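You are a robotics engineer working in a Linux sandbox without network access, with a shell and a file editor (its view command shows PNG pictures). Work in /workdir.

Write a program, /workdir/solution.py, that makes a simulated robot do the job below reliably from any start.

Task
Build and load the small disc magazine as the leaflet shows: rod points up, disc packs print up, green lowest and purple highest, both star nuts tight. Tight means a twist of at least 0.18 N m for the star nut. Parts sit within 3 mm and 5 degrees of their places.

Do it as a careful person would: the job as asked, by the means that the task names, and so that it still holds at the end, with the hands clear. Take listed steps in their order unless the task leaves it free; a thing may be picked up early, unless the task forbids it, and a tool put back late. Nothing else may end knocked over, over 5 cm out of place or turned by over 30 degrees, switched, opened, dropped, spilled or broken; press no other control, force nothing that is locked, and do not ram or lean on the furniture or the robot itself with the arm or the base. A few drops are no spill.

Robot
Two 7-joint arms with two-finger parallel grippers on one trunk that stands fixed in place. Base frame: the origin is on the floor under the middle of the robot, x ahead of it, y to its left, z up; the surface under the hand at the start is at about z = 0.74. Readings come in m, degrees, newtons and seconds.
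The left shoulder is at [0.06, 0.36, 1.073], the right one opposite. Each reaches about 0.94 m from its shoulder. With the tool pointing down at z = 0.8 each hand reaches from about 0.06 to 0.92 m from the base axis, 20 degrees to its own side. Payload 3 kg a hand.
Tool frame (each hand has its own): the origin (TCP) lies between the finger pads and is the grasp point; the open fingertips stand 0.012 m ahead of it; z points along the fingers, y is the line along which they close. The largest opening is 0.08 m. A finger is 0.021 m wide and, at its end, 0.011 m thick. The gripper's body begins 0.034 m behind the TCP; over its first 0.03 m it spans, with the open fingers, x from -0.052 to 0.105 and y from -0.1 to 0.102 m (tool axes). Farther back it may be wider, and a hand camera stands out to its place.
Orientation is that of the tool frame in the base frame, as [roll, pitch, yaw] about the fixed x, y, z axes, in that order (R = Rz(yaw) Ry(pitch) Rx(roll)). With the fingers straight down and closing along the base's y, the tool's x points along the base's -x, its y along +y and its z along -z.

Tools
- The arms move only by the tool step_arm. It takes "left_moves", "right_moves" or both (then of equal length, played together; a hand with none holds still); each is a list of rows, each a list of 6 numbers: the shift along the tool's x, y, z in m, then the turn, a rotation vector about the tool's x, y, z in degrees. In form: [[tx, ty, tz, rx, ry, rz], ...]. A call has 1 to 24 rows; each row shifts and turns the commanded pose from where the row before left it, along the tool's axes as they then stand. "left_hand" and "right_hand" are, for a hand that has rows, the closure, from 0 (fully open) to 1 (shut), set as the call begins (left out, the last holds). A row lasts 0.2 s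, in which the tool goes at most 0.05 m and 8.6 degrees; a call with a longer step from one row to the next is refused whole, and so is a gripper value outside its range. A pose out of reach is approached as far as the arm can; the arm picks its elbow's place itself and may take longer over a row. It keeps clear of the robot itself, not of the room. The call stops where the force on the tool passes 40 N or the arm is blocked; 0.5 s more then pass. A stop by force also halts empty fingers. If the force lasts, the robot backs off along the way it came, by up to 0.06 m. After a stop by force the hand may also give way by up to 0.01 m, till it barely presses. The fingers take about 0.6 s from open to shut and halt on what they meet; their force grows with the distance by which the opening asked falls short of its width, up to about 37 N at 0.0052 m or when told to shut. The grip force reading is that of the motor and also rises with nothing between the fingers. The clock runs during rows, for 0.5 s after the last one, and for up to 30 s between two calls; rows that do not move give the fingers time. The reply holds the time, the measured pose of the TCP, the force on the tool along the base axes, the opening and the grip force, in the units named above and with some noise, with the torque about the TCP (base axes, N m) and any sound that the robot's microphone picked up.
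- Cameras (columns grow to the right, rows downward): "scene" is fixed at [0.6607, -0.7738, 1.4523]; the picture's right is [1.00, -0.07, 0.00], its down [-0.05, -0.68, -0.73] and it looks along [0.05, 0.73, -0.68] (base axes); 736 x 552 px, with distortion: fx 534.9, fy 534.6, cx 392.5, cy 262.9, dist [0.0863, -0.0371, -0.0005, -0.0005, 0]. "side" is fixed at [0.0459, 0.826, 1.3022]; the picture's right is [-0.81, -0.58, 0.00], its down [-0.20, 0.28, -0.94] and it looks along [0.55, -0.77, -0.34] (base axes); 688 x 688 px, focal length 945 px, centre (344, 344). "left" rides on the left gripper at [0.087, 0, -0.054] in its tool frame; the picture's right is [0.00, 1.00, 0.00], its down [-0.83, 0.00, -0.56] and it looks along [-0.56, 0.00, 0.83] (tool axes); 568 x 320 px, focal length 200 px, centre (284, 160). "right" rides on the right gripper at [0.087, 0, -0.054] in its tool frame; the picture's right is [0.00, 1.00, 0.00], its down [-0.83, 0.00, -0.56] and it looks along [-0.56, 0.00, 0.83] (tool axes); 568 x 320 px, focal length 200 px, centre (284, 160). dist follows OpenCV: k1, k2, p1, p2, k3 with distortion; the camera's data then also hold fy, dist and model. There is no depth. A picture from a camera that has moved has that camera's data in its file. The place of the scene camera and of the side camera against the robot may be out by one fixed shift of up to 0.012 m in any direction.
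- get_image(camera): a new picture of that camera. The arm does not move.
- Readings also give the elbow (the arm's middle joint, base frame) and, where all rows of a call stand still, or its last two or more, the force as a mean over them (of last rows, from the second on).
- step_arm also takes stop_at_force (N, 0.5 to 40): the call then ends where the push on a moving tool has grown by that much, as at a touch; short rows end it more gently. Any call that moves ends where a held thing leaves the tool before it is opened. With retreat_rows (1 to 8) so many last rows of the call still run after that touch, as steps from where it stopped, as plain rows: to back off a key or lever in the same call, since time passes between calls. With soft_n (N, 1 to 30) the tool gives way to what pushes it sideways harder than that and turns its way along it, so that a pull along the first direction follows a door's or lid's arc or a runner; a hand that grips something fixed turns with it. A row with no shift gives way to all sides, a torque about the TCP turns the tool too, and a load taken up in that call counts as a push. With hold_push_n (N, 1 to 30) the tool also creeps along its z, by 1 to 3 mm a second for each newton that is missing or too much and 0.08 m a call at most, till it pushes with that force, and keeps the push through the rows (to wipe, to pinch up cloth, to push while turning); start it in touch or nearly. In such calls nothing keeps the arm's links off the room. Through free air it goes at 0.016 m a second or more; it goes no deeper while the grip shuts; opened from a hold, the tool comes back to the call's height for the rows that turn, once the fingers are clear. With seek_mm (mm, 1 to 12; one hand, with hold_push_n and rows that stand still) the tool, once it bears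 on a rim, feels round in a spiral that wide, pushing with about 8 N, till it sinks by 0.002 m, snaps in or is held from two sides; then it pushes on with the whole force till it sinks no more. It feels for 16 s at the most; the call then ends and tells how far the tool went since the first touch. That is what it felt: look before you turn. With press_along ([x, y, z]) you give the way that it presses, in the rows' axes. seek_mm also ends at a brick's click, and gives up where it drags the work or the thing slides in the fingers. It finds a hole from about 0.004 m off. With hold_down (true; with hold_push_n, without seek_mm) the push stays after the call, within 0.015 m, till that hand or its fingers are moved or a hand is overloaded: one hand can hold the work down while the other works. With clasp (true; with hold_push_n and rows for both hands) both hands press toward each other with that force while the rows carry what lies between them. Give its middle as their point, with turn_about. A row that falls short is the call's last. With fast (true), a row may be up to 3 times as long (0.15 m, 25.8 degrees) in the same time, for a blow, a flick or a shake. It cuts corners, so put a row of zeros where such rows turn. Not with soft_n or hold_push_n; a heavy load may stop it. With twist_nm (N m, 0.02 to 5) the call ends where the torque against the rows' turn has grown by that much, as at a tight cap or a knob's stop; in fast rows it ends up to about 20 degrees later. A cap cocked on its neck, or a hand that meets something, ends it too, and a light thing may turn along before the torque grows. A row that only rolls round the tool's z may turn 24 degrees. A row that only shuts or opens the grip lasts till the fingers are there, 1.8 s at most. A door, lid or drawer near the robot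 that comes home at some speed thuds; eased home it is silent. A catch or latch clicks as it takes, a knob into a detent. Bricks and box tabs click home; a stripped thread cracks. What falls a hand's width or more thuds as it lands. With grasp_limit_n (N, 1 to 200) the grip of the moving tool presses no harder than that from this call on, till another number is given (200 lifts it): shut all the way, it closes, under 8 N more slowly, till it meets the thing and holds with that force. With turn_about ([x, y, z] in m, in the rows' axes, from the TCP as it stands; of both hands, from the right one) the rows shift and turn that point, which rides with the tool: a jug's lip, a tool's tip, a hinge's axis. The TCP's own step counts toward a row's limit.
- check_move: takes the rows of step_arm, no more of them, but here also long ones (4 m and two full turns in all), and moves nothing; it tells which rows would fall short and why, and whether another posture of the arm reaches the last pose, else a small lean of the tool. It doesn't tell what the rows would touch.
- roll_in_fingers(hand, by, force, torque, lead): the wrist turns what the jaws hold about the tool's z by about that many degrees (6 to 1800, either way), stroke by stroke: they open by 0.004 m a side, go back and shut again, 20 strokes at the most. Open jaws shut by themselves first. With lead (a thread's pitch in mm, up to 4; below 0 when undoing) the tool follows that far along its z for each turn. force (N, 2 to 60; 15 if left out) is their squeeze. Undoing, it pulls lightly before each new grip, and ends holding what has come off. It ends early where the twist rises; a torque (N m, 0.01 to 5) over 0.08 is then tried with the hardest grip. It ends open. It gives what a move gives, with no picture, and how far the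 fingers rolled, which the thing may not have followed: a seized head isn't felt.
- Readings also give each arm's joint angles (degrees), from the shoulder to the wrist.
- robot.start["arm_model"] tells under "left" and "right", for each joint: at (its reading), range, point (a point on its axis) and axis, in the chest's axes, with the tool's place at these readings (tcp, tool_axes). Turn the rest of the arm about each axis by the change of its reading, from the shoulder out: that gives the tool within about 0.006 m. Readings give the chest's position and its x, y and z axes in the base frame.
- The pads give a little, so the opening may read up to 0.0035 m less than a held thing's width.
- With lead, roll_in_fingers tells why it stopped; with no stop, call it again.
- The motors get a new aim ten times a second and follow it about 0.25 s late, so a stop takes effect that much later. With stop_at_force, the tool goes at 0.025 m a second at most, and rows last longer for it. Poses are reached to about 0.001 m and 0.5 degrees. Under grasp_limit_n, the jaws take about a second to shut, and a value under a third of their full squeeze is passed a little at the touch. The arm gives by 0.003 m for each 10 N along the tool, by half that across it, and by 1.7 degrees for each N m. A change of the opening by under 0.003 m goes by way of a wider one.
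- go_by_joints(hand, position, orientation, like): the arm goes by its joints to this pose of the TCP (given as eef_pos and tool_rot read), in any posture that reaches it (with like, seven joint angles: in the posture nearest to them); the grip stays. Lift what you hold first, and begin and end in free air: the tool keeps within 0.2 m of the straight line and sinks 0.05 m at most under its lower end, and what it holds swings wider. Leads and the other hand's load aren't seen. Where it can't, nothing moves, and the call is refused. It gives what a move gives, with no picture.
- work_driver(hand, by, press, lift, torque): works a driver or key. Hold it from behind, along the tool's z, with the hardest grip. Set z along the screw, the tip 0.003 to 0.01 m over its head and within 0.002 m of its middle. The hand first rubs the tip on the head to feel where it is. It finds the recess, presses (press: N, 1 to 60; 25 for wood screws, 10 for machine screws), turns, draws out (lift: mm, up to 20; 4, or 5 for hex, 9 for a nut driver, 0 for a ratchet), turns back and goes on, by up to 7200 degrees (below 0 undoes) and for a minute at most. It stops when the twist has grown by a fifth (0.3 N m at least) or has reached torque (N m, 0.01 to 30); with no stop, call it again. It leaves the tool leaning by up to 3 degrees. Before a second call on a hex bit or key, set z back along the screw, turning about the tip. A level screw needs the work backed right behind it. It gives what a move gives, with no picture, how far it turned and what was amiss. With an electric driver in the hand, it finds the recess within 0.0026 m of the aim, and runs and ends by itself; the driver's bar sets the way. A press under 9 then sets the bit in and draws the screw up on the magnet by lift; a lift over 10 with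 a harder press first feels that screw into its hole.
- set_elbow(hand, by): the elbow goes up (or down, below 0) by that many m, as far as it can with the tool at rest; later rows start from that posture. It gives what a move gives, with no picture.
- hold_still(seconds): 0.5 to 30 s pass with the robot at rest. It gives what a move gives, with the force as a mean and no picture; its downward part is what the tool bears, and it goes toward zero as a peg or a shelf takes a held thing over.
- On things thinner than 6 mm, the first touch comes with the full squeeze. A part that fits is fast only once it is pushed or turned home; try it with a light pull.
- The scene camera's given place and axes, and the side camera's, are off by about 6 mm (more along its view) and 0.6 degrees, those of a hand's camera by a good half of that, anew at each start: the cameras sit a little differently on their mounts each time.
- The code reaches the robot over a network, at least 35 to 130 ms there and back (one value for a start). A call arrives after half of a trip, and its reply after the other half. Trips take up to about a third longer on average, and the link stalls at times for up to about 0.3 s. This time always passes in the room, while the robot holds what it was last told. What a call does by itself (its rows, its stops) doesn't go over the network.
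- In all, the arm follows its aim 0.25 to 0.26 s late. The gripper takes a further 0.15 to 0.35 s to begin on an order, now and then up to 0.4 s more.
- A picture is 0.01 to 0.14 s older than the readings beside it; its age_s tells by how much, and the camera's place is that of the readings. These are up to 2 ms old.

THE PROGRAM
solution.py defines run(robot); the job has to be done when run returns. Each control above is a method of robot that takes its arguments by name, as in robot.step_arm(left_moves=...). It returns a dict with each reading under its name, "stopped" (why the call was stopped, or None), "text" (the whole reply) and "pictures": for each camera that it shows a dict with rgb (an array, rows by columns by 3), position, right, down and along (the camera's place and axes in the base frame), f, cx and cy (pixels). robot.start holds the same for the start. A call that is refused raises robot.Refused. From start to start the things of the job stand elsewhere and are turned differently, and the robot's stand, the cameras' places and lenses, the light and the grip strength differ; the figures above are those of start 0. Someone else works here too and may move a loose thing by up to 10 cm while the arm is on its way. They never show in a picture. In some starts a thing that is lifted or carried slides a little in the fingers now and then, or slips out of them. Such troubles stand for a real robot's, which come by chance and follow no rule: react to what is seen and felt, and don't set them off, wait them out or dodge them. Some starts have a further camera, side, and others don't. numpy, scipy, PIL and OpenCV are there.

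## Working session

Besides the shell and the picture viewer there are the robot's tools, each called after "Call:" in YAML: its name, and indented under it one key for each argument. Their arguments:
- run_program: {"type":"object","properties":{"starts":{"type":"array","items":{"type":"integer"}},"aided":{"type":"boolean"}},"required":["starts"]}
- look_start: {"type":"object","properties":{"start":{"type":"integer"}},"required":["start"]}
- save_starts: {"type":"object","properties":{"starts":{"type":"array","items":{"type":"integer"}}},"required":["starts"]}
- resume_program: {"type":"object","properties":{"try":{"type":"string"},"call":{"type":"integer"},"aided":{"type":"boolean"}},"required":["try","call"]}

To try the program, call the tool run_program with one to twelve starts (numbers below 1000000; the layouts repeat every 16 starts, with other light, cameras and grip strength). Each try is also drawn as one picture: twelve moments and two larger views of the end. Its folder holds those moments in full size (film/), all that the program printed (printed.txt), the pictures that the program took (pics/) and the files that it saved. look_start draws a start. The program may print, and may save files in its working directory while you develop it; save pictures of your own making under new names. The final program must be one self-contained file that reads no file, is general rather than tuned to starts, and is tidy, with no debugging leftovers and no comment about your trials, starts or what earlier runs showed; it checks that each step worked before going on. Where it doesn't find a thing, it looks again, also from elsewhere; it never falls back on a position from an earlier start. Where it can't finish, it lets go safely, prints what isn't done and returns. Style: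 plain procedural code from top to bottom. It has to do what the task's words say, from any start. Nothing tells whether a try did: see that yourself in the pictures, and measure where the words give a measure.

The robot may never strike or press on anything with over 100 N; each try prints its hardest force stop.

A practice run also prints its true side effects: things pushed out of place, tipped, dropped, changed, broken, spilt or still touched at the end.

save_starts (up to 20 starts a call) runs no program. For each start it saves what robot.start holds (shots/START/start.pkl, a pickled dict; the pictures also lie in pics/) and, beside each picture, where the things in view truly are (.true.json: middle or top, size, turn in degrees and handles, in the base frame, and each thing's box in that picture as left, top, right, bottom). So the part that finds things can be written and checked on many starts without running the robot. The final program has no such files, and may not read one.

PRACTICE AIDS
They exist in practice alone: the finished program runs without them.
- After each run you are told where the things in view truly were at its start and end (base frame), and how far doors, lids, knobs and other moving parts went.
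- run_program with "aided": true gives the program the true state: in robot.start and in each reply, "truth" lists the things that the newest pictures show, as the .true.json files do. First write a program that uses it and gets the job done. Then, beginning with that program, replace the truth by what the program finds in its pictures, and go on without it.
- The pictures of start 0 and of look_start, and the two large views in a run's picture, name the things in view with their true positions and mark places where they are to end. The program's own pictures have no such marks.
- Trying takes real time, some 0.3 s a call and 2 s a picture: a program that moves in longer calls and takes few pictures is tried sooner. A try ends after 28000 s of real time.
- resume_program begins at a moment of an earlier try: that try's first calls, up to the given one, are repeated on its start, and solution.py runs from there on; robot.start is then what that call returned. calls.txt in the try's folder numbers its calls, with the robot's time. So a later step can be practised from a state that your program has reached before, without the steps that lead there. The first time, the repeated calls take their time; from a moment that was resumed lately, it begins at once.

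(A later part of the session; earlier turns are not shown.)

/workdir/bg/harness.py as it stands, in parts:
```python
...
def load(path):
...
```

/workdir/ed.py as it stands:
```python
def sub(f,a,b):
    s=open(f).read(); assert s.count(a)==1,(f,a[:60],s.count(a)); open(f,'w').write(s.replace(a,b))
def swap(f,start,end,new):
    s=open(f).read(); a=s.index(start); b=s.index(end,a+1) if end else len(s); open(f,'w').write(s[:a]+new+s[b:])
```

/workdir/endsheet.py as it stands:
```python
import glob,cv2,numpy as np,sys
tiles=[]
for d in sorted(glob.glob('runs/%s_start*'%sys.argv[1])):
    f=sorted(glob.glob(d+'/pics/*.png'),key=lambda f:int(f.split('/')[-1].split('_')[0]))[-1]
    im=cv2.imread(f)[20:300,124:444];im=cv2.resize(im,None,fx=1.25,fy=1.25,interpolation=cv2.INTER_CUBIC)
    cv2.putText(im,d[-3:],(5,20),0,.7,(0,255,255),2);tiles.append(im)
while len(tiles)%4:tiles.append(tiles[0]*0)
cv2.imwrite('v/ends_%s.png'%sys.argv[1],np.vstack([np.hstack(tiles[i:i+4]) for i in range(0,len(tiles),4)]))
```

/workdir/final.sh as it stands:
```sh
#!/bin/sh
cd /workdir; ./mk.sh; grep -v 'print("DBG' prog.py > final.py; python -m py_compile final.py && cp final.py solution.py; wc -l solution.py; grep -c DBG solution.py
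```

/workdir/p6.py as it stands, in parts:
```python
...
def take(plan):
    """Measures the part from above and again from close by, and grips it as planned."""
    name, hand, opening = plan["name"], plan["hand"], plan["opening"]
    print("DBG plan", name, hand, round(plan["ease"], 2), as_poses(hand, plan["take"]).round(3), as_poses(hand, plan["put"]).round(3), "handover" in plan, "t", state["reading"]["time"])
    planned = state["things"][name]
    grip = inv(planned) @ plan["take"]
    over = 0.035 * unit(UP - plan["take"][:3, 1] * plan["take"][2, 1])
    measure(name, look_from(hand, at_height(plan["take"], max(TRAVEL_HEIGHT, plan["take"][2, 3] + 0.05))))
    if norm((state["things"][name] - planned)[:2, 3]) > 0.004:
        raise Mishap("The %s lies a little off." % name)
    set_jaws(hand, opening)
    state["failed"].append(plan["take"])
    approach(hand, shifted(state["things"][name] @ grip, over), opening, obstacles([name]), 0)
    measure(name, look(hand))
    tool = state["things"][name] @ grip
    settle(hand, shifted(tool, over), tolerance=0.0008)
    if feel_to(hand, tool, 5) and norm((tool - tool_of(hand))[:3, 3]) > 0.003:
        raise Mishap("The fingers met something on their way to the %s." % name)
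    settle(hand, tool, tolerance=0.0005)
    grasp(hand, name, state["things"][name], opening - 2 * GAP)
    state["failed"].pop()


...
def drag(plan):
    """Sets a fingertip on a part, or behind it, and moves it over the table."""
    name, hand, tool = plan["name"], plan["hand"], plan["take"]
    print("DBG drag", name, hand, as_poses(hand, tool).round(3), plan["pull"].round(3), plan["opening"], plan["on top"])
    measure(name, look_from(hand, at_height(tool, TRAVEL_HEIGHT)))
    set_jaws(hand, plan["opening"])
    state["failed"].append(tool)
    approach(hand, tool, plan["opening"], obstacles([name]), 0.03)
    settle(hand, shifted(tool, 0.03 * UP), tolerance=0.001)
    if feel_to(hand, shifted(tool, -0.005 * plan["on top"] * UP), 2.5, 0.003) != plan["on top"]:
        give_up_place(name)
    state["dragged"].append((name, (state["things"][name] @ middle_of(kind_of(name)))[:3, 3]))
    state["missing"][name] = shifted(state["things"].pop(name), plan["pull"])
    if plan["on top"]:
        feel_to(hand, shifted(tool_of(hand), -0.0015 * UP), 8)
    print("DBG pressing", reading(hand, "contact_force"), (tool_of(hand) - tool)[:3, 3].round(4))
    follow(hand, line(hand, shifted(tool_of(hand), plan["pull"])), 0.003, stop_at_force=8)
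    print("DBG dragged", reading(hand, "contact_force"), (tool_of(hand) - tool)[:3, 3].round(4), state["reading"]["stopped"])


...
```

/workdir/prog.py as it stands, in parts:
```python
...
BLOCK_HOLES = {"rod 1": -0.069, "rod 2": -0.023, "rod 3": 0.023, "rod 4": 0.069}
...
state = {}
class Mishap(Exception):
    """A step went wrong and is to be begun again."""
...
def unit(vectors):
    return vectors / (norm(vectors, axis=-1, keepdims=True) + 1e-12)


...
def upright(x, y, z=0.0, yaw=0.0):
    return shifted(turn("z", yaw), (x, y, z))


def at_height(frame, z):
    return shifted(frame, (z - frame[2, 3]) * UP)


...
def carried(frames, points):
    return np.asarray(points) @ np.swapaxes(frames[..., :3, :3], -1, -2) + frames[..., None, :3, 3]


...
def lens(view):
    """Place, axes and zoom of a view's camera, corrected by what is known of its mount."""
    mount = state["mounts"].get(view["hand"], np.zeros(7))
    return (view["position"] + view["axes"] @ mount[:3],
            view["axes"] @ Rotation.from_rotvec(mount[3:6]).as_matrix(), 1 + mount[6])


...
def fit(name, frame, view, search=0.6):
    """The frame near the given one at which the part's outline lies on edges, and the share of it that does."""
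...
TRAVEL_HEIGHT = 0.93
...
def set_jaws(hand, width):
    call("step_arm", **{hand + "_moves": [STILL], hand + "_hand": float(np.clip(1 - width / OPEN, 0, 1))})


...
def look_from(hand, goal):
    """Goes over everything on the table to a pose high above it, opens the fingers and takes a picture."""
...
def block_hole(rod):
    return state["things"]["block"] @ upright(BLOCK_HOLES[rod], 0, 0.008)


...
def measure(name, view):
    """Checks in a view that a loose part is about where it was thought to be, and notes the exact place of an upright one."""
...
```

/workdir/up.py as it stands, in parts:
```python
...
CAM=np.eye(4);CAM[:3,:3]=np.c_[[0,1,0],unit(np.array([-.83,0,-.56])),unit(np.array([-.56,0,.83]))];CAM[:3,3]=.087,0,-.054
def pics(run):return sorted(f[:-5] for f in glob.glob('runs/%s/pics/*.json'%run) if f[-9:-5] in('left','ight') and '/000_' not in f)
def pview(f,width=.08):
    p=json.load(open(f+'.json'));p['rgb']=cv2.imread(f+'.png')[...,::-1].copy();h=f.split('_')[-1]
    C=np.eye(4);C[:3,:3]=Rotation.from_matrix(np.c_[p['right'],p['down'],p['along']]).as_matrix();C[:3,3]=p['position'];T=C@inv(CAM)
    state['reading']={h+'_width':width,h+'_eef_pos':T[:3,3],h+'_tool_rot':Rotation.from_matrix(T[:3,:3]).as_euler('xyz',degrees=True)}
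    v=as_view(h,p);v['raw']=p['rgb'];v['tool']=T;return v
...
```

```bash
cd /workdir; cat > blk3.py <<'E'
import sys,up
from up import *
S0=pickle.load(open('shots/0/start.pkl','rb'))
orig=prog.seen_outline
def make(lo,th):
    def so(name,frame,view):
        rows=orig(name,frame,view)
        if name=='block' and len(rows):
            g=np.sum(unit(carried(inv(frame),[lens(view)[0]])[0]-rows[:,:3])*rows[:,3:6],1)
            rows=rows[(g<lo)|(g>th)]
        return rows
    return so
TH=((0,0),(0.02,.1),(0.02,.15),(0.02,.2),(0,.15),(0.02,.25));out=[]
for d in sorted(glob.glob('runs/03[56]_start*'))[int(sys.argv[1])::2]:
    run=d.split('/')[1];F=sorted(pics(run),key=lambda f:int(f.split('/')[-1].split('_')[0]))
    state.clear();state.update(pickle.load(open('/tmp/s%s.pkl'%run[-3:],'rb')));state['robot']=types.SimpleNamespace(start=S0)
    B=state['things']['block'];holes=np.array([block_hole(r)[:3,3] for r in BLOCK_HOLES])
    for f in F[16:]:
        j=json.load(open(f+'.json'));C=np.eye(4);C[:3,:3]=Rotation.from_matrix(np.c_[j['right'],j['down'],j['along']]).as_matrix();C[:3,3]=j['position'];t=C@inv(CAM)
        k=norm(holes[:,:2]-t[:2,3],axis=1).argmin()
        if norm(holes[k,:2]-t[:2,3])<.015 and .865<t[2,3]<.94:
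            v=pview(f,.08 if t[2,3]>.92 else .018);r=[]
            for lo,th in TH:
                prog.seen_outline=make(lo,th);fr,s=fit('block',B,v)
                r.append((s,*(1000*(inv(B)@fr@upright(list(BLOCK_HOLES.values())[k],0))[:2,3]-(1000*list(BLOCK_HOLES.values())[k],0))))
            prog.seen_outline=orig
            out.append((int(run[-3:]),int(f.split('/')[-1].split('_')[0]),v['hand'],np.array(r)))
pickle.dump(out,open('/tmp/blk%s.pkl'%sys.argv[1],'wb'))
E
export OMP_NUM_THREADS=1 OPENBLAS_NUM_THREADS=1; (python blk3.py 0 & python blk3.py 1; wait); python - <<'E'
import pickle,numpy as np
np.set_printoptions(suppress=True,linewidth=200,precision=2)
O=sorted(pickle.load(open('/tmp/blk0.pkl','rb'))+pickle.load(open('/tmp/blk1.pkl','rb')),key=lambda o:o[:2])
A=np.array([o[3] for o in O]);print(A.shape)
print('below .72',(A[:,:,0]<.72).sum(0),'below .78',(A[:,:,0]<.78).sum(0),'min',A[:,:,0].min(0))
D=A[:,:,1:].copy()
for s in set((o[0],o[2]) for o in O):
    m=[(o[0],o[2])==s for o in O];D[m]-=np.median(D[m],axis=(0,1))
E=np.linalg.norm(D,axis=2);print('rms',np.sqrt((E**2).mean(0)),'max',E.max(0),'>1mm',(E>1).sum(0))
for o,e in zip(O,E):
    if o[3][:,0].min()<.75 or e.max()>1:print(o[:3],o[3][:,0],e)
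E
```

```text
(295, 6, 3)
below .72 [16 16 16 16 16 16] below .78 [23 23 23 23 23 23] min [0.57 0.57 0.57 0.57 0.57 0.57]
rms [0.4 0.4 0.4 0.4 0.4 0.4] max [4.52 4.52 4.52 4.52 4.52 4.52] >1mm [2 2 2 2 2 2]
(192, 229, 'left') [0.74 0.74 0.74 0.74 0.74 0.74] [0.11 0.11 0.11 0.11 0.11 0.11]
(197, 156, 'left') [0.57 0.57 0.57 0.57 0.57 0.57] [0.25 0.25 0.25 0.25 0.25 0.25]
(197, 200, 'left') [0.61 0.61 0.61 0.61 0.61 0.61] [0.33 0.33 0.33 0.33 0.33 0.33]
(197, 203, 'left') [0.61 0.61 0.61 0.61 0.61 0.61] [0.38 0.38 0.38 0.38 0.38 0.38]
(197, 212, 'left') [0.59 0.59 0.59 0.59 0.59 0.59] [0.45 0.45 0.45 0.45 0.45 0.45]
(197, 235, 'left') [0.66 0.66 0.66 0.66 0.66 0.66] [4.52 4.52 4.52 4.52 4.52 4.52]
(197, 238, 'left') [0.66 0.66 0.66 0.66 0.66 0.66] [2.47 2.47 2.47 2.47 2.47 2.47]
(197, 246, 'left') [0.63 0.63 0.63 0.63 0.63 0.63] [0.57 0.57 0.57 0.57 0.57 0.57]
(204, 159, 'left') [0.71 0.71 0.71 0.71 0.71 0.71] [0.85 0.85 0.85 0.85 0.85 0.85]
(204, 176, 'left') [0.63 0.63 0.63 0.63 0.63 0.63] [0.29 0.29 0.29 0.29 0.29 0.29]
(204, 226, 'right') [0.62 0.62 0.62 0.62 0.62 0.62] [0.64 0.64 0.64 0.64 0.64 0.64]
(204, 240, 'right') [0.66 0.66 0.66 0.66 0.66 0.66] [0. 0. 0. 0. 0. 0.]
(204, 253, 'right') [0.59 0.59 0.59 0.59 0.59 0.59] [0.1 0.1 0.1 0.1 0.1 0.1]
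(204, 266, 'right') [0.64 0.64 0.64 0.64 0.64 0.64] [0.3 0.3 0.3 0.3 0.3 0.3]
(204, 279, 'right') [0.59 0.59 0.59 0.59 0.59 0.59] [0.37 0.37 0.37 0.37 0.37 0.37]
(204, 292, 'right') [0.71 0.71 0.71 0.71 0.71 0.71] [0.22 0.22 0.22 0.22 0.22 0.22]
(204, 306, 'right') [0.74 0.74 0.74 0.74 0.74 0.74] [0.35 0.35 0.35 0.35 0.35 0.35]
(204, 321, 'right') [0.74 0.74 0.74 0.74 0.74 0.74] [0.28 0.28 0.28 0.28 0.28 0.28]
(204, 354, 'left') [0.68 0.68 0.68 0.68 0.68 0.68] [0.97 0.97 0.97 0.97 0.97 0.97]
(210, 220, 'left') [0.74 0.74 0.74 0.74 0.74 0.74] [0.31 0.31 0.31 0.31 0.31 0.31]
```

```bash
cd /workdir; sed -i 's/g=np.sum(unit(\(.*\)-rows\[:,:3\])\*rows\[:,3:6\],1)/g=np.cross(unit(\1-rows[:,:3]),rows[:,6:9])[:,2]/' blk3.py; grep -n "g=" blk3.py; cat > blk4.py <<'E'
import pickle,numpy as np
np.set_printoptions(suppress=True,linewidth=200,precision=2)
O=sorted(pickle.load(open('/tmp/blk0.pkl','rb'))+pickle.load(open('/tmp/blk1.pkl','rb')),key=lambda o:o[:2])
A=np.array([o[3] for o in O]);print(A.shape)
print('below .72',(A[:,:,0]<.72).sum(0),'below .78',(A[:,:,0]<.78).sum(0),'min',A[:,:,0].min(0))
D=A[:,:,1:].copy()
for s in set((o[0],o[2]) for o in O):
    m=[(o[0],o[2])==s for o in O];D[m]-=np.median(D[m],axis=(0,1))
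E=np.linalg.norm(D,axis=2);print('rms',np.sqrt((E**2).mean(0)),'max',E.max(0),'>1mm',(E>1).sum(0))
for o,e in zip(O,E):
    if o[3][:,0].min()<.75 or e.max()>1:print(o[:3],o[3][:,0],e)
E
export OMP_NUM_THREADS=1 OPENBLAS_NUM_THREADS=1; (python blk3.py 0 & python blk3.py 1; wait); python blk4.py
```

```text
4:orig=prog.seen_outline
9:            g=np.cross(unit(carried(inv(frame),[lens(view)[0]])[0]-rows[:,:3]),rows[:,6:9])[:,2]
(295, 6, 3)
below .72 [16  7  8  8  8  9] below .78 [23 15 21 26 22 32] min [0.57 0.57 0.57 0.57 0.57 0.42]
rms [0.43 0.47 0.57 0.58 0.58 0.59] max [4.52 4.52 5.37 5.37 5.37 5.37] >1mm [ 5  7  8 10  9 12]
(188, 240, 'left') [0.86 0.76 0.76 0.76 0.76 0.71] [0.34 0.22 0.22 0.22 0.22 1.13]
(188, 289, 'right') [0.87 0.87 0.83 0.76 0.83 0.75] [0.14 0.14 0.13 0.05 0.13 0.32]
(188, 293, 'right') [0.87 0.87 0.86 0.82 0.86 0.75] [0.11 0.11 0.13 0.11 0.13 0.53]
(190, 184, 'left') [0.87 0.8  0.8  0.8  0.8  0.75] [0.04 0.19 0.19 0.19 0.19 0.2 ]
(192, 229, 'left') [0.74 0.86 0.86 0.86 0.86 0.86] [0.09 0.18 0.18 0.18 0.18 0.18]
(194, 205, 'left') [0.87 0.87 0.78 0.73 0.78 0.73] [0.06 0.05 0.09 0.07 0.09 0.07]
(195, 152, 'left') [0.96 0.96 0.96 0.96 0.96 0.96] [0.22 3.4  3.4  3.4  3.4  3.4 ]
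(196, 209, 'left') [0.87 0.81 0.81 0.81 0.81 0.75] [0.85 0.47 0.49 0.49 0.49 1.03]
(196, 259, 'left') [0.89 0.85 0.85 0.85 0.85 0.85] [0.51 1.29 1.29 1.29 1.29 1.29]
(196, 264, 'left') [0.9  0.86 0.86 0.86 0.86 0.86] [0.56 1.3  1.3  1.3  1.3  1.3 ]
(197, 156, 'left') [0.57 0.57 0.57 0.57 0.57 0.42] [0.25 0.25 0.25 0.25 0.25 0.26]
(197, 200, 'left') [0.61 0.61 0.61 0.64 0.61 0.48] [0.33 0.33 0.33 0.33 0.33 0.28]
(197, 203, 'left') [0.61 0.61 0.61 0.61 0.61 0.61] [0.38 0.38 0.38 0.38 0.38 0.38]
(197, 212, 'left') [0.59 0.59 0.59 0.59 0.59 0.61] [0.45 0.45 0.45 0.45 0.45 0.45]
(197, 235, 'left') [0.66 0.66 0.66 0.66 0.66 0.68] [4.52 4.52 4.52 4.52 4.52 4.45]
(197, 238, 'left') [0.66 0.66 0.66 0.66 0.66 0.66] [2.47 2.47 2.47 2.47 2.47 2.47]
(197, 246, 'left') [0.63 0.63 0.63 0.63 0.63 0.63] [0.57 0.57 0.57 0.57 0.57 0.57]
(198, 137, 'left') [0.87 0.87 0.86 0.81 0.86 0.73] [0.42 0.41 0.4  0.47 0.4  0.56]
(199, 106, 'left') [0.84 0.78 0.75 0.75 0.75 0.75] [0.26 0.18 0.05 0.05 0.05 0.05]
(199, 109, 'left') [0.84 0.81 0.71 0.69 0.71 0.69] [0.44 0.11 0.13 0.11 0.13 0.11]
(199, 117, 'left') [0.82 0.8  0.72 0.72 0.72 0.72] [0.26 0.14 0.14 0.14 0.14 0.14]
(202, 95, 'left') [0.83 0.82 0.73 0.73 0.73 0.73] [0.21 0.22 0.23 0.23 0.23 0.23]
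(204, 159, 'left') [0.71 0.85 0.85 0.79 0.85 0.79] [1.4  0.73 0.73 1.24 0.73 1.24]
(204, 173, 'left') [0.79 0.84 0.84 0.82 0.84 0.81] [1.32 0.29 0.29 0.8  0.29 0.87]
(204, 176, 'left') [0.63 0.79 0.85 0.85 0.85 0.85] [0.3  0.25 0.21 0.21 0.21 0.21]
(204, 195, 'left') [0.82 0.74 0.74 0.74 0.74 0.74] [0.58 0.28 0.28 0.28 0.28 0.28]
(204, 202, 'left') [0.84 0.73 0.73 0.73 0.73 0.73] [0.6  0.34 0.34 0.34 0.34 0.34]
(204, 226, 'right') [0.62 0.8  0.8  0.8  0.8  0.8 ] [0.69 0.82 0.82 0.82 0.82 0.82]
(204, 240, 'right') [0.66 0.79 0.79 0.79 0.79 0.79] [0.1  0.08 0.08 0.08 0.08 0.08]
(204, 253, 'right') [0.59 0.8  0.8  0.8  0.8  0.8 ] [0.13 0.03 0.03 0.03 0.03 0.03]
(204, 266, 'right') [0.64 0.79 0.79 0.79 0.79 0.79] [0.37 0.29 0.29 0.29 0.29 0.29]
(204, 279, 'right') [0.59 0.8  0.8  0.8  0.8  0.8 ] [0.44 0.29 0.29 0.29 0.29 0.29]
(204, 292, 'right') [0.71 0.82 0.8  0.8  0.8  0.8 ] [0.14 0.12 0.15 0.15 0.15 0.15]
(204, 306, 'right') [0.74 0.84 0.84 0.84 0.84 0.84] [0.44 0.18 0.18 0.18 0.18 0.18]
(204, 321, 'right') [0.74 0.8  0.79 0.79 0.79 0.79] [0.21 0.39 0.41 0.41 0.41 0.41]
(204, 351, 'left') [0.85 0.97 0.97 0.97 0.97 0.97] [0.75 1.09 1.09 1.09 1.09 1.09]
(204, 354, 'left') [0.68 0.79 0.79 0.79 0.73 0.79] [1.46 0.39 0.39 0.39 1.21 0.39]
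(204, 399, 'left') [0.92 0.94 0.95 0.95 0.95 0.93] [0.56 1.31 1.28 1.29 1.28 1.31]
(204, 402, 'left') [0.95 0.95 0.95 0.97 0.95 0.96] [0.53 0.89 0.89 1.03 0.89 1.1 ]
(210, 220, 'left') [0.74 0.79 0.79 0.79 0.79 0.79] [0.32 0.34 0.34 0.34 0.34 0.34]
(211, 134, 'left') [0.93 0.93 0.95 0.95 0.95 0.95] [0.21 0.21 5.37 5.37 5.37 5.37]
```

```bash
cd /workdir; cat > /tmp/e.py <<'E'
from ed import *
sub('p6.py','''    measure(name, look_from(hand, at_height(plan["take"], max(TRAVEL_HEIGHT, plan["take"][2, 3] + 0.05))))
    if norm((state["things"][name] - planned)[:2, 3]) > 0.004:
        raise Mishap("The %s lies a little off." % name)
    set_jaws(hand, opening)
    state["failed"].append(plan["take"])
''','''    state["failed"].append(plan["take"])
    measure(name, look_from(hand, at_height(plan["take"], max(TRAVEL_HEIGHT, plan["take"][2, 3] + 0.05))))
    if norm((state["things"][name] - planned)[:2, 3]) > 0.004:
        state["failed"].pop()
        raise Mishap("The %s lies a little off." % name)
    set_jaws(hand, opening)
''')
sub('p6.py','''    """Measures the part from above and again from close by, and grips it as planned."""
''','''    """Measures the part from above and again from close by, and grips it as planned.
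    The pose counts as failed till the part is held, so that after a mishap the hand comes from another side."""
''')
sub('p6.py','''    measure(name, look_from(hand, at_height(tool, TRAVEL_HEIGHT)))
    set_jaws(hand, plan["opening"])
    state["failed"].append(tool)
''','''    state["failed"].append(tool)
    measure(name, look_from(hand, at_height(tool, TRAVEL_HEIGHT)))
    set_jaws(hand, plan["opening"])
''')
E
PYTHONPATH=. python /tmp/e.py && ./final.sh; python endsheet.py 036; awk '{print $1,$2,$4}' runs/036_start201/calls.txt | awk 'NR>1 && $2-p>20 {print prev, "->", $0, $2-p} {p=$2; prev=$0}'
```

```text
1798 solution.py
0
36 73.8 get_image -> 37 99.4 step_arm 25.6
135 252.8 get_image -> 136 275.6 step_arm 22.8
147 291.4 get_image -> 148 316.1 step_arm 24.7
170 351.0 get_image -> 171 372.1 step_arm 21.1
182 387.6 get_image -> 183 416.3 step_arm 28.7
204 449.0 get_image -> 205 470.8 step_arm 21.8
216 486.6 get_image -> 217 516.5 step_arm 29.9
237 549.0 get_image -> 238 571.4 step_arm 22.4
249 587.1 get_image -> 250 619.4 step_arm 32.3
272 657.6 get_image -> 273 681.6 step_arm 24
613 1159.8 step_arm -> 614 1226.9 roll_in_fingers 67.1
614 1226.9 roll_in_fingers -> 615 1293.1 roll_in_fingers 66.2
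615 1293.1 roll_in_fingers -> 616 1329.9 roll_in_fingers 36.8
654 1376.2 step_arm -> 655 1442.2 roll_in_fingers 66
655 1442.2 roll_in_fingers -> 656 1508.0 roll_in_fingers 65.8
656 1508.0 roll_in_fingers -> 657 1545.6 roll_in_fingers 37.6
```

View /workdir/v/ends_036.png

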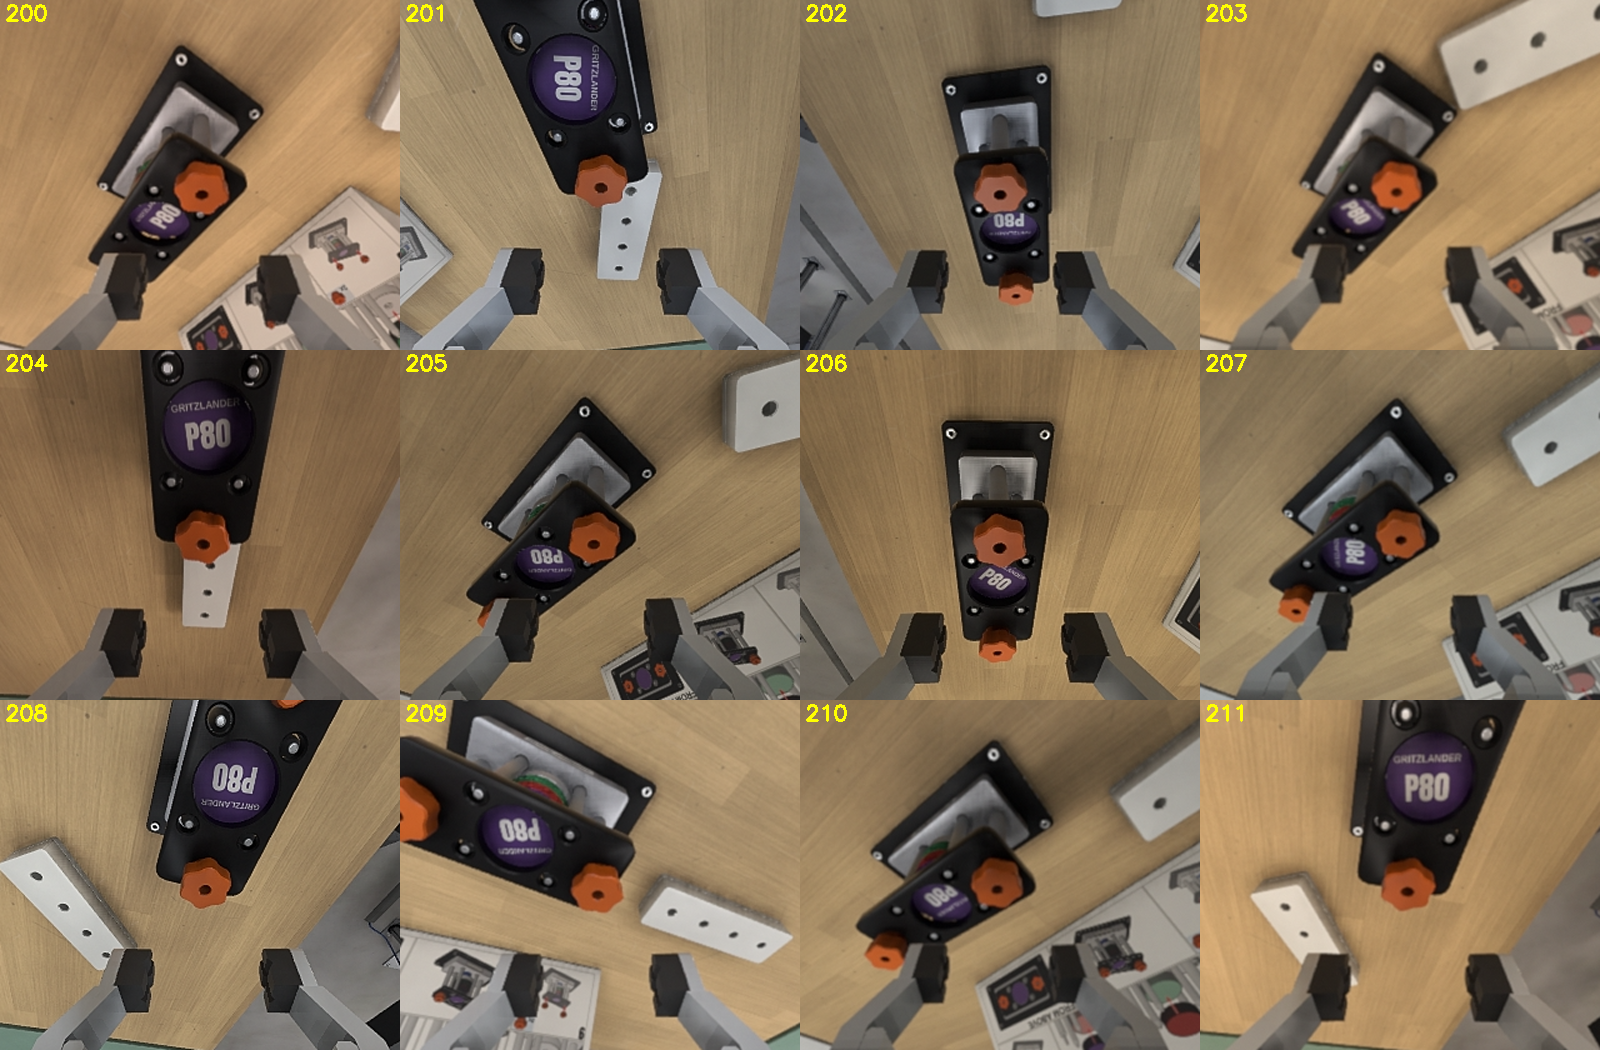

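Call:
run_program:
  starts: [212,213,214,215,216,217,218,219,220,221,222,223]
  aided: false

```text
start 212: the program ran to its end; ended at 1318 s after 571 calls; force stops 0; side effects: none; picture: runs/037_start212/film.png
truly, at the start (base frame, m): lift cylinder middle [0.599, -0.017, 0.764], turned 139.0 degrees; lift plate middle [0.805, 0.005, 0.747], turned 128.0 degrees; guide rod middle [0.702, 0.355, 0.801], turned -82.0 degrees; guide rod middle [0.709, 0.309, 0.801], turned -82.0 degrees; guide rod middle [0.716, 0.264, 0.801], turned -82.0 degrees; guide rod middle [0.722, 0.218, 0.801], turned -82.0 degrees; fine disc pack middle [0.648, -0.104, 0.747], turned 100.0 degrees; medium disc pack middle [0.654, 0.125, 0.747], turned 71.0 degrees; coarse disc pack middle [0.627, -0.232, 0.747], turned -11.0 degrees; ring plate middle [0.806, -0.177, 0.745], turned 101.0 degrees; star nut middle [0.9, 0.094, 0.749], turned 54.0 degrees; star nut middle [0.797, 0.079, 0.749], turned -143.0 degrees; rod block middle [0.712, 0.286, 0.754], turned -82.0 degrees
truly, at the end (base frame, m): lift cylinder middle [0.73, 0.069, 0.772], turned 107.0 degrees; lift plate middle [0.73, 0.069, 0.792], turned -158.0 degrees; guide rod middle [0.748, 0.044, 0.801], turned -125.0 degrees; guide rod middle [0.712, 0.044, 0.801], turned -74.0 degrees; guide rod middle [0.712, 0.095, 0.801], turned -165.0 degrees; guide rod middle [0.748, 0.095, 0.801], turned -90.0 degrees; fine disc pack middle [0.73, 0.069, 0.806], turned 93.0 degrees; medium disc pack middle [0.731, 0.07, 0.821], turned -9.0 degrees; coarse disc pack middle [0.729, 0.07, 0.836], turned 15.0 degrees; ring plate middle [0.729, 0.069, 0.85], turned 90.0 degrees; star nut middle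 [0.73, 0.018, 0.864], turned -50.0 degrees; star nut middle [0.73, 0.122, 0.864], turned 83.0 degrees; rod block middle [0.712, 0.286, 0.754], turned -82.0 degrees; worn disc middle [0.72, -0.75, 0.754], turned -50.0 degrees
The green is not seen where it should be.
The magazine is built and loaded.

start 213: the program ran to its end; ended at 979 s after 414 calls; force stops 0; side effects: none; picture: runs/037_start213/film.png
truly, at the start (base frame, m): lift cylinder middle [0.569, 0.0, 0.764], turned -112.0 degrees; lift plate middle [0.676, 0.235, 0.747], turned 7.0 degrees; guide rod middle [0.885, 0.367, 0.801], turned -120.0 degrees; guide rod middle [0.862, 0.327, 0.801], turned -120.0 degrees; guide rod middle [0.839, 0.287, 0.801], turned -120.0 degrees; guide rod middle [0.817, 0.247, 0.801], turned -120.0 degrees; fine disc pack middle [0.592, -0.268, 0.747], turned 141.0 degrees; medium disc pack middle [0.562, 0.188, 0.747], turned 134.0 degrees; coarse disc pack middle [0.824, -0.063, 0.747], turned 98.0 degrees; ring plate middle [0.652, -0.032, 0.745], turned 103.0 degrees; star nut middle [0.618, 0.112, 0.749], turned -114.0 degrees; star nut middle [0.795, -0.158, 0.749], turned -108.0 degrees
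truly, at the end (base frame, m): lift cylinder middle [0.73, 0.07, 0.772], turned -96.0 degrees; lift plate middle [0.73, 0.07, 0.792], turned -53.0 degrees; guide rod middle [0.712, 0.044, 0.801], turned -155.0 degrees; guide rod middle [0.712, 0.096, 0.801], turned 145.0 degrees; guide rod middle [0.748, 0.044, 0.801], turned -160.0 degrees; guide rod middle [0.748, 0.095, 0.801], turned -130.0 degrees; fine disc pack middle [0.731, 0.07, 0.806], turned 165.0 degrees; medium disc pack middle [0.73, 0.069, 0.821], turned 120.0 degrees; coarse disc pack middle [0.73, 0.069, 0.836], turned 133.0 degrees; ring plate middle [0.73, 0.07, 0.85], turned 90.0 degrees; star nut middle [0.73, 0.122, 0.864], turned 172.0 degrees; star nut middle [0.73, 0.018, 0.864], turned -127.0 degrees; worn disc middle [0.72, -0.75, 0.754], turned -50.0 degrees; rod block middle [0.851, 0.307, 0.754], turned -120.0 degrees
The magazine is built and loaded.

start 214: the program ran to its end; ended at 992 s after 426 calls; force stops 0; side effects: none; picture: runs/037_start214/film.png
truly, at the start (base frame, m): lift cylinder middle [0.764, 0.231, 0.764], turned 173.0 degrees; lift plate middle [0.717, 0.138, 0.747], turned 137.0 degrees; guide rod middle [0.855, 0.226, 0.801], turned -97.0 degrees; guide rod middle [0.85, 0.18, 0.801], turned -97.0 degrees; guide rod middle [0.845, 0.135, 0.801], turned -97.0 degrees; guide rod middle [0.84, 0.089, 0.801], turned -97.0 degrees; fine disc pack middle [0.738, -0.33, 0.747], turned 120.0 degrees; medium disc pack middle [0.664, -0.306, 0.747], turned -90.0 degrees; coarse disc pack middle [0.722, -0.422, 0.747], turned 60.0 degrees; ring plate middle [0.654, -0.138, 0.745], turned -64.0 degrees; star nut middle [0.811, -0.142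, 0.749], turned -73.0 degrees; star nut middle [0.752, -0.166, 0.749], turned 88.0 degrees
truly, at the end (base frame, m): lift cylinder middle [0.73, -0.03, 0.772], turned 106.0 degrees; lift plate middle [0.73, -0.031, 0.792], turned 87.0 degrees; guide rod middle [0.748, -0.005, 0.801], turned -130.0 degrees; guide rod middle [0.748, -0.056, 0.801], turned -135.0 degrees; guide rod middle [0.712, -0.005, 0.801], turned 140.0 degrees; guide rod middle [0.712, -0.056, 0.801], turned -110.0 degrees; fine disc pack middle [0.73, -0.03, 0.806], turned 150.0 degrees; medium disc pack middle [0.73, -0.029, 0.821], turned -60.0 degrees; coarse disc pack middle [0.73, -0.031, 0.836], turned 100.0 degrees; ring plate middle [0.731, -0.03, 0.85], turned -90.0 degrees; star nut middle [0.73, 0.022, 0.864], turned -140.0 degrees; star nut middle [0.73, -0.082, 0.864], turned 39.0 degrees
The magazine is built and loaded.

start 215: the program ran to its end; ended at 1033 s after 478 calls; force stops 0; side effects: none; picture: runs/037_start215/film.png
truly, at the start (base frame, m): lift cylinder middle [0.798, -0.074, 0.764], turned -152.0 degrees; lift plate middle [0.718, 0.069, 0.747], turned -56.0 degrees; guide rod middle [0.84, 0.168, 0.801], turned -97.0 degrees; guide rod middle [0.834, 0.123, 0.801], turned -97.0 degrees; guide rod middle [0.828, 0.077, 0.801], turned -97.0 degrees; guide rod middle [0.822, 0.031, 0.801], turned -97.0 degrees; fine disc pack middle [0.634, -0.084, 0.747], turned 1.0 degrees; medium disc pack middle [0.839, -0.342, 0.747], turned -14.0 degrees; coarse disc pack middle [0.612, -0.314, 0.747], turned 24.0 degrees; ring plate middle [0.671, -0.539, 0.745], turned 139.0 degrees; star nut middle [0.693, -0.346, 0.749], turned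 53.0 degrees; star nut middle [0.791, -0.415, 0.749], turned 50.0 degrees; rod block middle [0.831, 0.1, 0.754], turned -97.0 degrees
truly, at the end (base frame, m): lift cylinder middle [0.73, -0.13, 0.772], turned -78.0 degrees; lift plate middle [0.73, -0.13, 0.792], turned -11.0 degrees; guide rod middle [0.712, -0.104, 0.801], turned -20.0 degrees; guide rod middle [0.748, -0.104, 0.801], turned -71.0 degrees; guide rod middle [0.712, -0.155, 0.801], turned -90.0 degrees; guide rod middle [0.748, -0.155, 0.801], turned -95.0 degrees; fine disc pack middle [0.731, -0.13, 0.806], turned 71.0 degrees; medium disc pack middle [0.731, -0.129, 0.821], turned 26.0 degrees; coarse disc pack middle [0.73, -0.13, 0.836], turned 54.0 degrees; ring plate middle [0.73, -0.129, 0.85], turned -90.0 degrees; star nut middle [0.73, -0.078, 0.864], turned 47.0 degrees; star nut middle [0.73, -0.182, 0.864], turned 40.0 degrees; vane block middle [0.635, 0.84, 0.75], turned -90.0 degrees
The magazine is built and loaded.

start 216: the program ran to its end; ended at 1344 s after 603 calls; force stops 0; side effects: none; picture: runs/037_start216/film.png
truly, at the start (base frame, m): lift cylinder middle [0.641, 0.148, 0.764], turned -149.0 degrees; lift plate middle [0.594, 0.229, 0.747], turned 129.0 degrees; guide rod middle [0.809, 0.264, 0.801], turned -59.0 degrees; guide rod middle [0.832, 0.225, 0.801], turned -59.0 degrees; guide rod middle [0.856, 0.185, 0.801], turned -59.0 degrees; guide rod middle [0.879, 0.146, 0.801], turned -59.0 degrees; fine disc pack middle [0.655, -0.04, 0.747], turned 138.0 degrees; medium disc pack middle [0.697, -0.312, 0.747], turned -30.0 degrees; coarse disc pack middle [0.887, -0.413, 0.747], turned 2.0 degrees; ring plate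 middle [0.83, -0.155, 0.745], turned 30.0 degrees; star nut middle [0.685, -0.136, 0.749], turned 36.0 degrees; star nut middle [0.852, 0.063, 0.749], turned -138.0 degrees
truly, at the end (base frame, m): lift cylinder middle [0.73, -0.031, 0.772], turned -164.0 degrees; lift plate middle [0.73, -0.031, 0.792], turned 74.0 degrees; guide rod middle [0.748, -0.005, 0.801], turned -80.0 degrees; guide rod middle [0.748, -0.056, 0.801], turned -104.0 degrees; guide rod middle [0.712, -0.005, 0.801], turned 160.0 degrees; guide rod middle [0.712, -0.056, 0.801], turned -55.0 degrees; fine disc pack middle [0.73, -0.031, 0.806], turned -145.0 degrees; medium disc pack middle [0.731, -0.03, 0.821], turned -6.0 degrees; coarse disc pack middle [0.73, -0.03, 0.836], turned 56.0 degrees; ring plate middle [0.73, -0.03, 0.85], turned 90.0 degrees; star nut middle [0.73, -0.082, 0.864], turned 7.0 degrees; star nut middle [0.73, 0.022, 0.864], turned -58.0 degrees
The red is not seen where it should be.
The red slipped out of the fingers.
The purple slipped out of the fingers.
The magazine is built and loaded.

start 217: the program ran to its end; ended at 1463 s after 651 calls; force stops 0; side effects: none; picture: runs/037_start217/film.png
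truly, at the start (base frame, m): lift cylinder middle [0.693, 0.234, 0.764], turned 72.0 degrees; lift plate middle [0.594, -0.037, 0.747], turned 134.0 degrees; guide rod middle [0.763, 0.144, 0.801], turned -108.0 degrees; guide rod middle [0.749, 0.1, 0.801], turned -108.0 degrees; guide rod middle [0.735, 0.056, 0.801], turned -108.0 degrees; guide rod middle [0.721, 0.012, 0.801], turned -108.0 degrees; fine disc pack middle [0.675, -0.268, 0.747], turned -133.0 degrees; medium disc pack middle [0.8, -0.396, 0.747], turned -76.0 degrees; coarse disc pack middle [0.739, -0.529, 0.747], turned 22.0 degrees; ring plate middle [0.858, -0.166, 0.745], turned 118.0 degrees; star nut middle [0.891, -0.415, 0.749], turned 178.0 degrees; star nut middle [0.589, -0.543, 0.749], turned -34.0 degrees; rod block middle [0.742, 0.078, 0.754], turned -108.0 degrees
truly, at the end (base frame, m): lift cylinder middle [0.73, -0.13, 0.772], turned 90.0 degrees; lift plate middle [0.73, -0.13, 0.792], turned -148.0 degrees; guide rod middle [0.712, -0.156, 0.801], turned -90.0 degrees; guide rod middle [0.712, -0.105, 0.801], turned -95.0 degrees; guide rod middle [0.748, -0.156, 0.801], turned -110.0 degrees; guide rod middle [0.748, -0.105, 0.801], turned -90.0 degrees; fine disc pack middle [0.731, -0.13, 0.806], turned -108.0 degrees; medium disc pack middle [0.73, -0.13, 0.821], turned -37.0 degrees; coarse disc pack middle [0.731, -0.13, 0.836], turned 73.0 degrees; ring plate middle [0.73, -0.13, 0.85], turned 90.0 degrees; star nut middle [0.73, -0.078, 0.864], turned -134.0 degrees; star nut middle [0.73, -0.182, 0.864], turned -31.0 degrees; vane block middle [0.635, 0.84, 0.75], turned -90.0 degrees
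The plate is not seen where it should be.
The magazine is built and loaded.

start 218: the program ran to its end; ended at 1206 s after 541 calls; force stops 0; side effects: none; picture: runs/037_start218/film.png
truly, at the start (base frame, m): lift cylinder middle [0.865, 0.229, 0.764], turned -98.0 degrees; lift plate middle [0.663, 0.319, 0.747], turned 59.0 degrees; guide rod middle [0.799, 0.311, 0.801], turned -91.0 degrees; guide rod middle [0.799, 0.265, 0.801], turned -91.0 degrees; guide rod middle [0.798, 0.219, 0.801], turned -91.0 degrees; guide rod middle [0.797, 0.173, 0.801], turned -91.0 degrees; fine disc pack middle [0.773, -0.236, 0.747], turned -36.0 degrees; medium disc pack middle [0.603, 0.1, 0.747], turned 126.0 degrees; coarse disc pack middle [0.598, -0.433, 0.747], turned 131.0 degrees; ring plate middle [0.662, -0.137, 0.745], turned 97.0 degrees; star nut middle [0.633, -0.025, 0.749], turned -115.0 degrees; star nut middle [0.848, -0.241, 0.749], turned -56.0 degrees
truly, at the end (base frame, m): lift cylinder middle [0.73, 0.019, 0.772], turned 155.0 degrees; lift plate middle [0.73, 0.019, 0.792], turned -6.0 degrees; guide rod middle [0.712, -0.006, 0.801], turned -79.0 degrees; guide rod middle [0.748, -0.006, 0.801], turned -129.0 degrees; guide rod middle [0.748, 0.045, 0.801], turned -105.0 degrees; guide rod middle [0.712, 0.045, 0.801], turned -166.0 degrees; fine disc pack middle [0.73, 0.02, 0.806], turned -11.0 degrees; medium disc pack middle [0.73, 0.02, 0.821], turned 121.0 degrees; coarse disc pack middle [0.731, 0.019, 0.836], turned 176.0 degrees; ring plate middle [0.73, 0.02, 0.85], turned 90.0 degrees; star nut middle [0.73, 0.072, 0.864], turned 151.0 degrees; star nut middle [0.73, -0.032, 0.864], turned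 -67.0 degrees; worn disc middle [0.72, -0.8, 0.754], turned -50.0 degrees
The rod 4 slipped out of the fingers.
The magazine is built and loaded.

start 219: the program ran to its end; ended at 1120 s after 505 calls; force stops 0; side effects: none; picture: runs/037_start219/film.png
truly, at the start (base frame, m): lift cylinder middle [0.638, 0.148, 0.764], turned 107.0 degrees; lift plate middle [0.599, 0.285, 0.747], turned -155.0 degrees; guide rod middle [0.827, 0.272, 0.801], turned -120.0 degrees; guide rod middle [0.804, 0.232, 0.801], turned -120.0 degrees; guide rod middle [0.781, 0.192, 0.801], turned -120.0 degrees; guide rod middle [0.758, 0.152, 0.801], turned -120.0 degrees; fine disc pack middle [0.862, -0.334, 0.747], turned -34.0 degrees; medium disc pack middle [0.753, -0.118, 0.747], turned 8.0 degrees; coarse disc pack middle [0.598, -0.009, 0.747], turned -39.0 degrees; ring plate middle [0.886, -0.111, 0.745], turned 61.0 degrees; star nut middle [0.807, 0.06, 0.749], turned -164.0 degrees; star nut middle [0.88, 0.062, 0.749], turned -149.0 degrees; rod block middle [0.793, 0.212, 0.754], turned -120.0 degrees
truly, at the end (base frame, m): lift cylinder middle [0.73, 0.019, 0.772], turned 105.0 degrees; lift plate middle [0.73, 0.019, 0.792], turned 145.0 degrees; guide rod middle [0.748, -0.006, 0.801], turned -160.0 degrees; guide rod middle [0.748, 0.045, 0.801], turned -135.0 degrees; guide rod middle [0.712, -0.006, 0.801], turned -105.0 degrees; guide rod middle [0.712, 0.045, 0.801], turned 165.0 degrees; fine disc pack middle [0.732, 0.019, 0.806], turned 41.0 degrees; medium disc pack middle [0.731, 0.02, 0.821], turned 18.0 degrees; coarse disc pack middle [0.731, 0.019, 0.836], turned -24.0 degrees; ring plate middle [0.73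, 0.02, 0.85], turned 90.0 degrees; star nut middle [0.73, 0.072, 0.864], turned -70.0 degrees; star nut middle [0.73, -0.032, 0.864], turned -50.0 degrees; worn disc middle [0.72, -0.8, 0.754], turned -50.0 degrees
The magazine is built and loaded.

start 220: the program ran to its end; ended at 1061 s after 466 calls; force stops 1, the hardest at 40 N; side effects: none; picture: runs/037_start220/film.png
truly, at the start (base frame, m): lift cylinder middle [0.65, 0.045, 0.764], turned -61.0 degrees; lift plate middle [0.833, 0.182, 0.747], turned 163.0 degrees; guide rod middle [0.72, 0.23, 0.801], turned -91.0 degrees; guide rod middle [0.719, 0.184, 0.801], turned -91.0 degrees; guide rod middle [0.718, 0.138, 0.801], turned -91.0 degrees; guide rod middle [0.717, 0.092, 0.801], turned -91.0 degrees; fine disc pack middle [0.607, -0.192, 0.747], turned 1.0 degrees; medium disc pack middle [0.588, 0.12, 0.747], turned 38.0 degrees; coarse disc pack middle [0.726, -0.166, 0.747], turned 168.0 degrees; ring plate middle [0.728, -0.244, 0.745], turned -179.0 degrees; star nut middle [0.706, -0.368, 0.749], turned -19.0 degrees; star nut middle [0.85, -0.229, 0.749], turned -121.0 degrees; rod block middle [0.718, 0.161, 0.754], turned -91.0 degrees
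truly, at the end (base frame, m): lift cylinder middle [0.73, -0.031, 0.772], turned 37.0 degrees; lift plate middle [0.73, -0.031, 0.792], turned 108.0 degrees; guide rod middle [0.748, -0.005, 0.801], turned -110.0 degrees; guide rod middle [0.712, -0.005, 0.801], turned -165.0 degrees; guide rod middle [0.712, -0.056, 0.801], turned -75.0 degrees; guide rod middle [0.748, -0.056, 0.801], turned -65.0 degrees; fine disc pack middle [0.73, -0.03, 0.806], turned 21.0 degrees; medium disc pack middle [0.73, -0.03, 0.821], turned 27.0 degrees; coarse disc pack middle [0.73, -0.03, 0.836], turned -172.0 degrees; ring plate middle [0.73, -0.03, 0.85], turned -90.0 degrees; star nut middle [0.73, -0.082, 0.864], turned -32.0 degrees; star nut middle [0.73, 0.022, 0.864], turned -102.0 degrees
The magazine is built and loaded.

start 221: the program ran to its end; ended at 1057 s after 464 calls; force stops 0; side effects: none; picture: runs/037_start221/film.png
truly, at the start (base frame, m): lift cylinder middle [0.776, -0.183, 0.764], turned -20.0 degrees; lift plate middle [0.565, 0.045, 0.747], turned 103.0 degrees; guide rod middle [0.864, 0.275, 0.801], turned -121.0 degrees; guide rod middle [0.841, 0.235, 0.801], turned -121.0 degrees; guide rod middle [0.817, 0.196, 0.801], turned -121.0 degrees; guide rod middle [0.793, 0.156, 0.801], turned -121.0 degrees; fine disc pack middle [0.913, -0.153, 0.747], turned -57.0 degrees; medium disc pack middle [0.667, 0.099, 0.747], turned 18.0 degrees; coarse disc pack middle [0.686, -0.434, 0.747], turned -174.0 degrees; ring plate middle [0.644, -0.15, 0.745], turned -84.0 degrees; star nut middle [0.874, 0.038, 0.749], turned 25.0 degrees; star nut middle [0.815, -0.315, 0.749], turned -172.0 degrees; rod block middle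 [0.829, 0.215, 0.754], turned -121.0 degrees
truly, at the end (base frame, m): lift cylinder middle [0.73, -0.03, 0.772], turned -15.0 degrees; lift plate middle [0.73, -0.03, 0.792], turned 62.0 degrees; guide rod middle [0.712, -0.055, 0.801], turned -140.0 degrees; guide rod middle [0.712, -0.004, 0.801], turned 160.0 degrees; guide rod middle [0.748, -0.056, 0.801], turned -175.0 degrees; guide rod middle [0.748, -0.004, 0.801], turned -135.0 degrees; fine disc pack middle [0.729, -0.03, 0.806], turned -162.0 degrees; medium disc pack middle [0.729, -0.031, 0.821], turned 8.0 degrees; coarse disc pack middle [0.731, -0.03, 0.836], turned -134.0 degrees; ring plate middle [0.73, -0.03, 0.85], turned -90.0 degrees; star nut middle [0.73, 0.022, 0.864], turned 116.0 degrees; star nut middle [0.73, -0.082, 0.864], turned 173.0 degrees
The magazine is built and loaded.

start 222: the program ran to its end; ended at 1086 s after 498 calls; force stops 0; side effects: none; picture: runs/037_start222/film.png
truly, at the start (base frame, m): lift cylinder middle [0.596, 0.069, 0.764], turned 6.0 degrees; lift plate middle [0.585, 0.133, 0.747], turned 172.0 degrees; guide rod middle [0.808, 0.332, 0.801], turned -77.0 degrees; guide rod middle [0.819, 0.287, 0.801], turned -77.0 degrees; guide rod middle [0.829, 0.242, 0.801], turned -77.0 degrees; guide rod middle [0.84, 0.197, 0.801], turned -77.0 degrees; fine disc pack middle [0.608, -0.149, 0.747], turned 88.0 degrees; medium disc pack middle [0.813, 0.032, 0.747], turned -176.0 degrees; coarse disc pack middle [0.622, 0.006, 0.747], turned -89.0 degrees; ring plate middle [0.748, -0.217, 0.745], turned 10.0 degrees; star nut middle [0.624, -0.254, 0.749], turned -120.0 degrees; star nut middle [0.818, -0.099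, 0.749], turned -42.0 degrees; rod block middle [0.824, 0.265, 0.754], turned -77.0 degrees
truly, at the end (base frame, m): lift cylinder middle [0.73, 0.02, 0.772], turned 15.0 degrees; lift plate middle [0.73, 0.02, 0.792], turned -163.0 degrees; guide rod middle [0.748, 0.045, 0.801], turned -100.0 degrees; guide rod middle [0.748, -0.006, 0.801], turned -121.0 degrees; guide rod middle [0.712, 0.045, 0.801], turned -161.0 degrees; guide rod middle [0.712, -0.006, 0.801], turned -110.0 degrees; fine disc pack middle [0.73, 0.02, 0.806], turned 104.0 degrees; medium disc pack middle [0.73, 0.019, 0.821], turned -71.0 degrees; coarse disc pack middle [0.731, 0.02, 0.836], turned -38.0 degrees; ring plate middle [0.73, 0.02, 0.85], turned 90.0 degrees; star nut middle [0.73, -0.032, 0.864], turned -137.0 degrees; star nut middle [0.73, 0.072, 0.864], turned 8.0 degrees; worn disc middle [0.72, -0.8, 0.754], turned -50.0 degrees
The magazine is built and loaded.

start 223: the program ran to its end; ended at 1101 s after 522 calls; force stops 0; side effects: none; picture: runs/037_start223/film.png
truly, at the start (base frame, m): lift cylinder middle [0.942, 0.304, 0.764], turned 125.0 degrees; lift plate middle [0.589, 0.289, 0.747], turned -140.0 degrees; guide rod middle [0.805, 0.376, 0.801], turned -92.0 degrees; guide rod middle [0.803, 0.33, 0.801], turned -92.0 degrees; guide rod middle [0.801, 0.284, 0.801], turned -92.0 degrees; guide rod middle [0.8, 0.238, 0.801], turned -92.0 degrees; fine disc pack middle [0.586, -0.24, 0.747], turned 61.0 degrees; medium disc pack middle [0.932, -0.226, 0.747], turned 172.0 degrees; coarse disc pack middle [0.745, -0.353, 0.747], turned 94.0 degrees; ring plate middle [0.772, -0.159, 0.745], turned -67.0 degrees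; star nut middle [0.809, 0.025, 0.749], turned -65.0 degrees; star nut middle [0.606, -0.006, 0.749], turned 163.0 degrees
truly, at the end (base frame, m): lift cylinder middle [0.73, 0.069, 0.772], turned -143.0 degrees; lift plate middle [0.73, 0.07, 0.792], turned 160.0 degrees; guide rod middle [0.712, 0.095, 0.801], turned 174.0 degrees; guide rod middle [0.748, 0.095, 0.801], turned -111.0 degrees; guide rod middle [0.748, 0.044, 0.801], turned -135.0 degrees; guide rod middle [0.712, 0.044, 0.801], turned 33.0 degrees; fine disc pack middle [0.729, 0.069, 0.806], turned 79.0 degrees; medium disc pack middle [0.988, -0.211, 0.747], turned 178.0 degrees; coarse disc pack middle [0.745, -0.353, 0.747], turned 94.0 degrees; ring plate middle [0.772, -0.159, 0.745], turned -67.0 degrees; star nut middle [0.644, 0.315, 0.749], turned 85.0 degrees; star nut middle [0.606, -0.006, 0.749], turned 163.0 degrees; worn disc middle [0.72, -0.75, 0.754], turned -50.0 degrees; rod block middle [0.802, 0.307, 0.754], turned -92.0 degrees
The red is not seen where it should be.
The rod 1 slipped out of the fingers.
The green slipped out of the fingers.
There is no way to take the red. Not fitted: red, purple, ring, nut, nut.
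```

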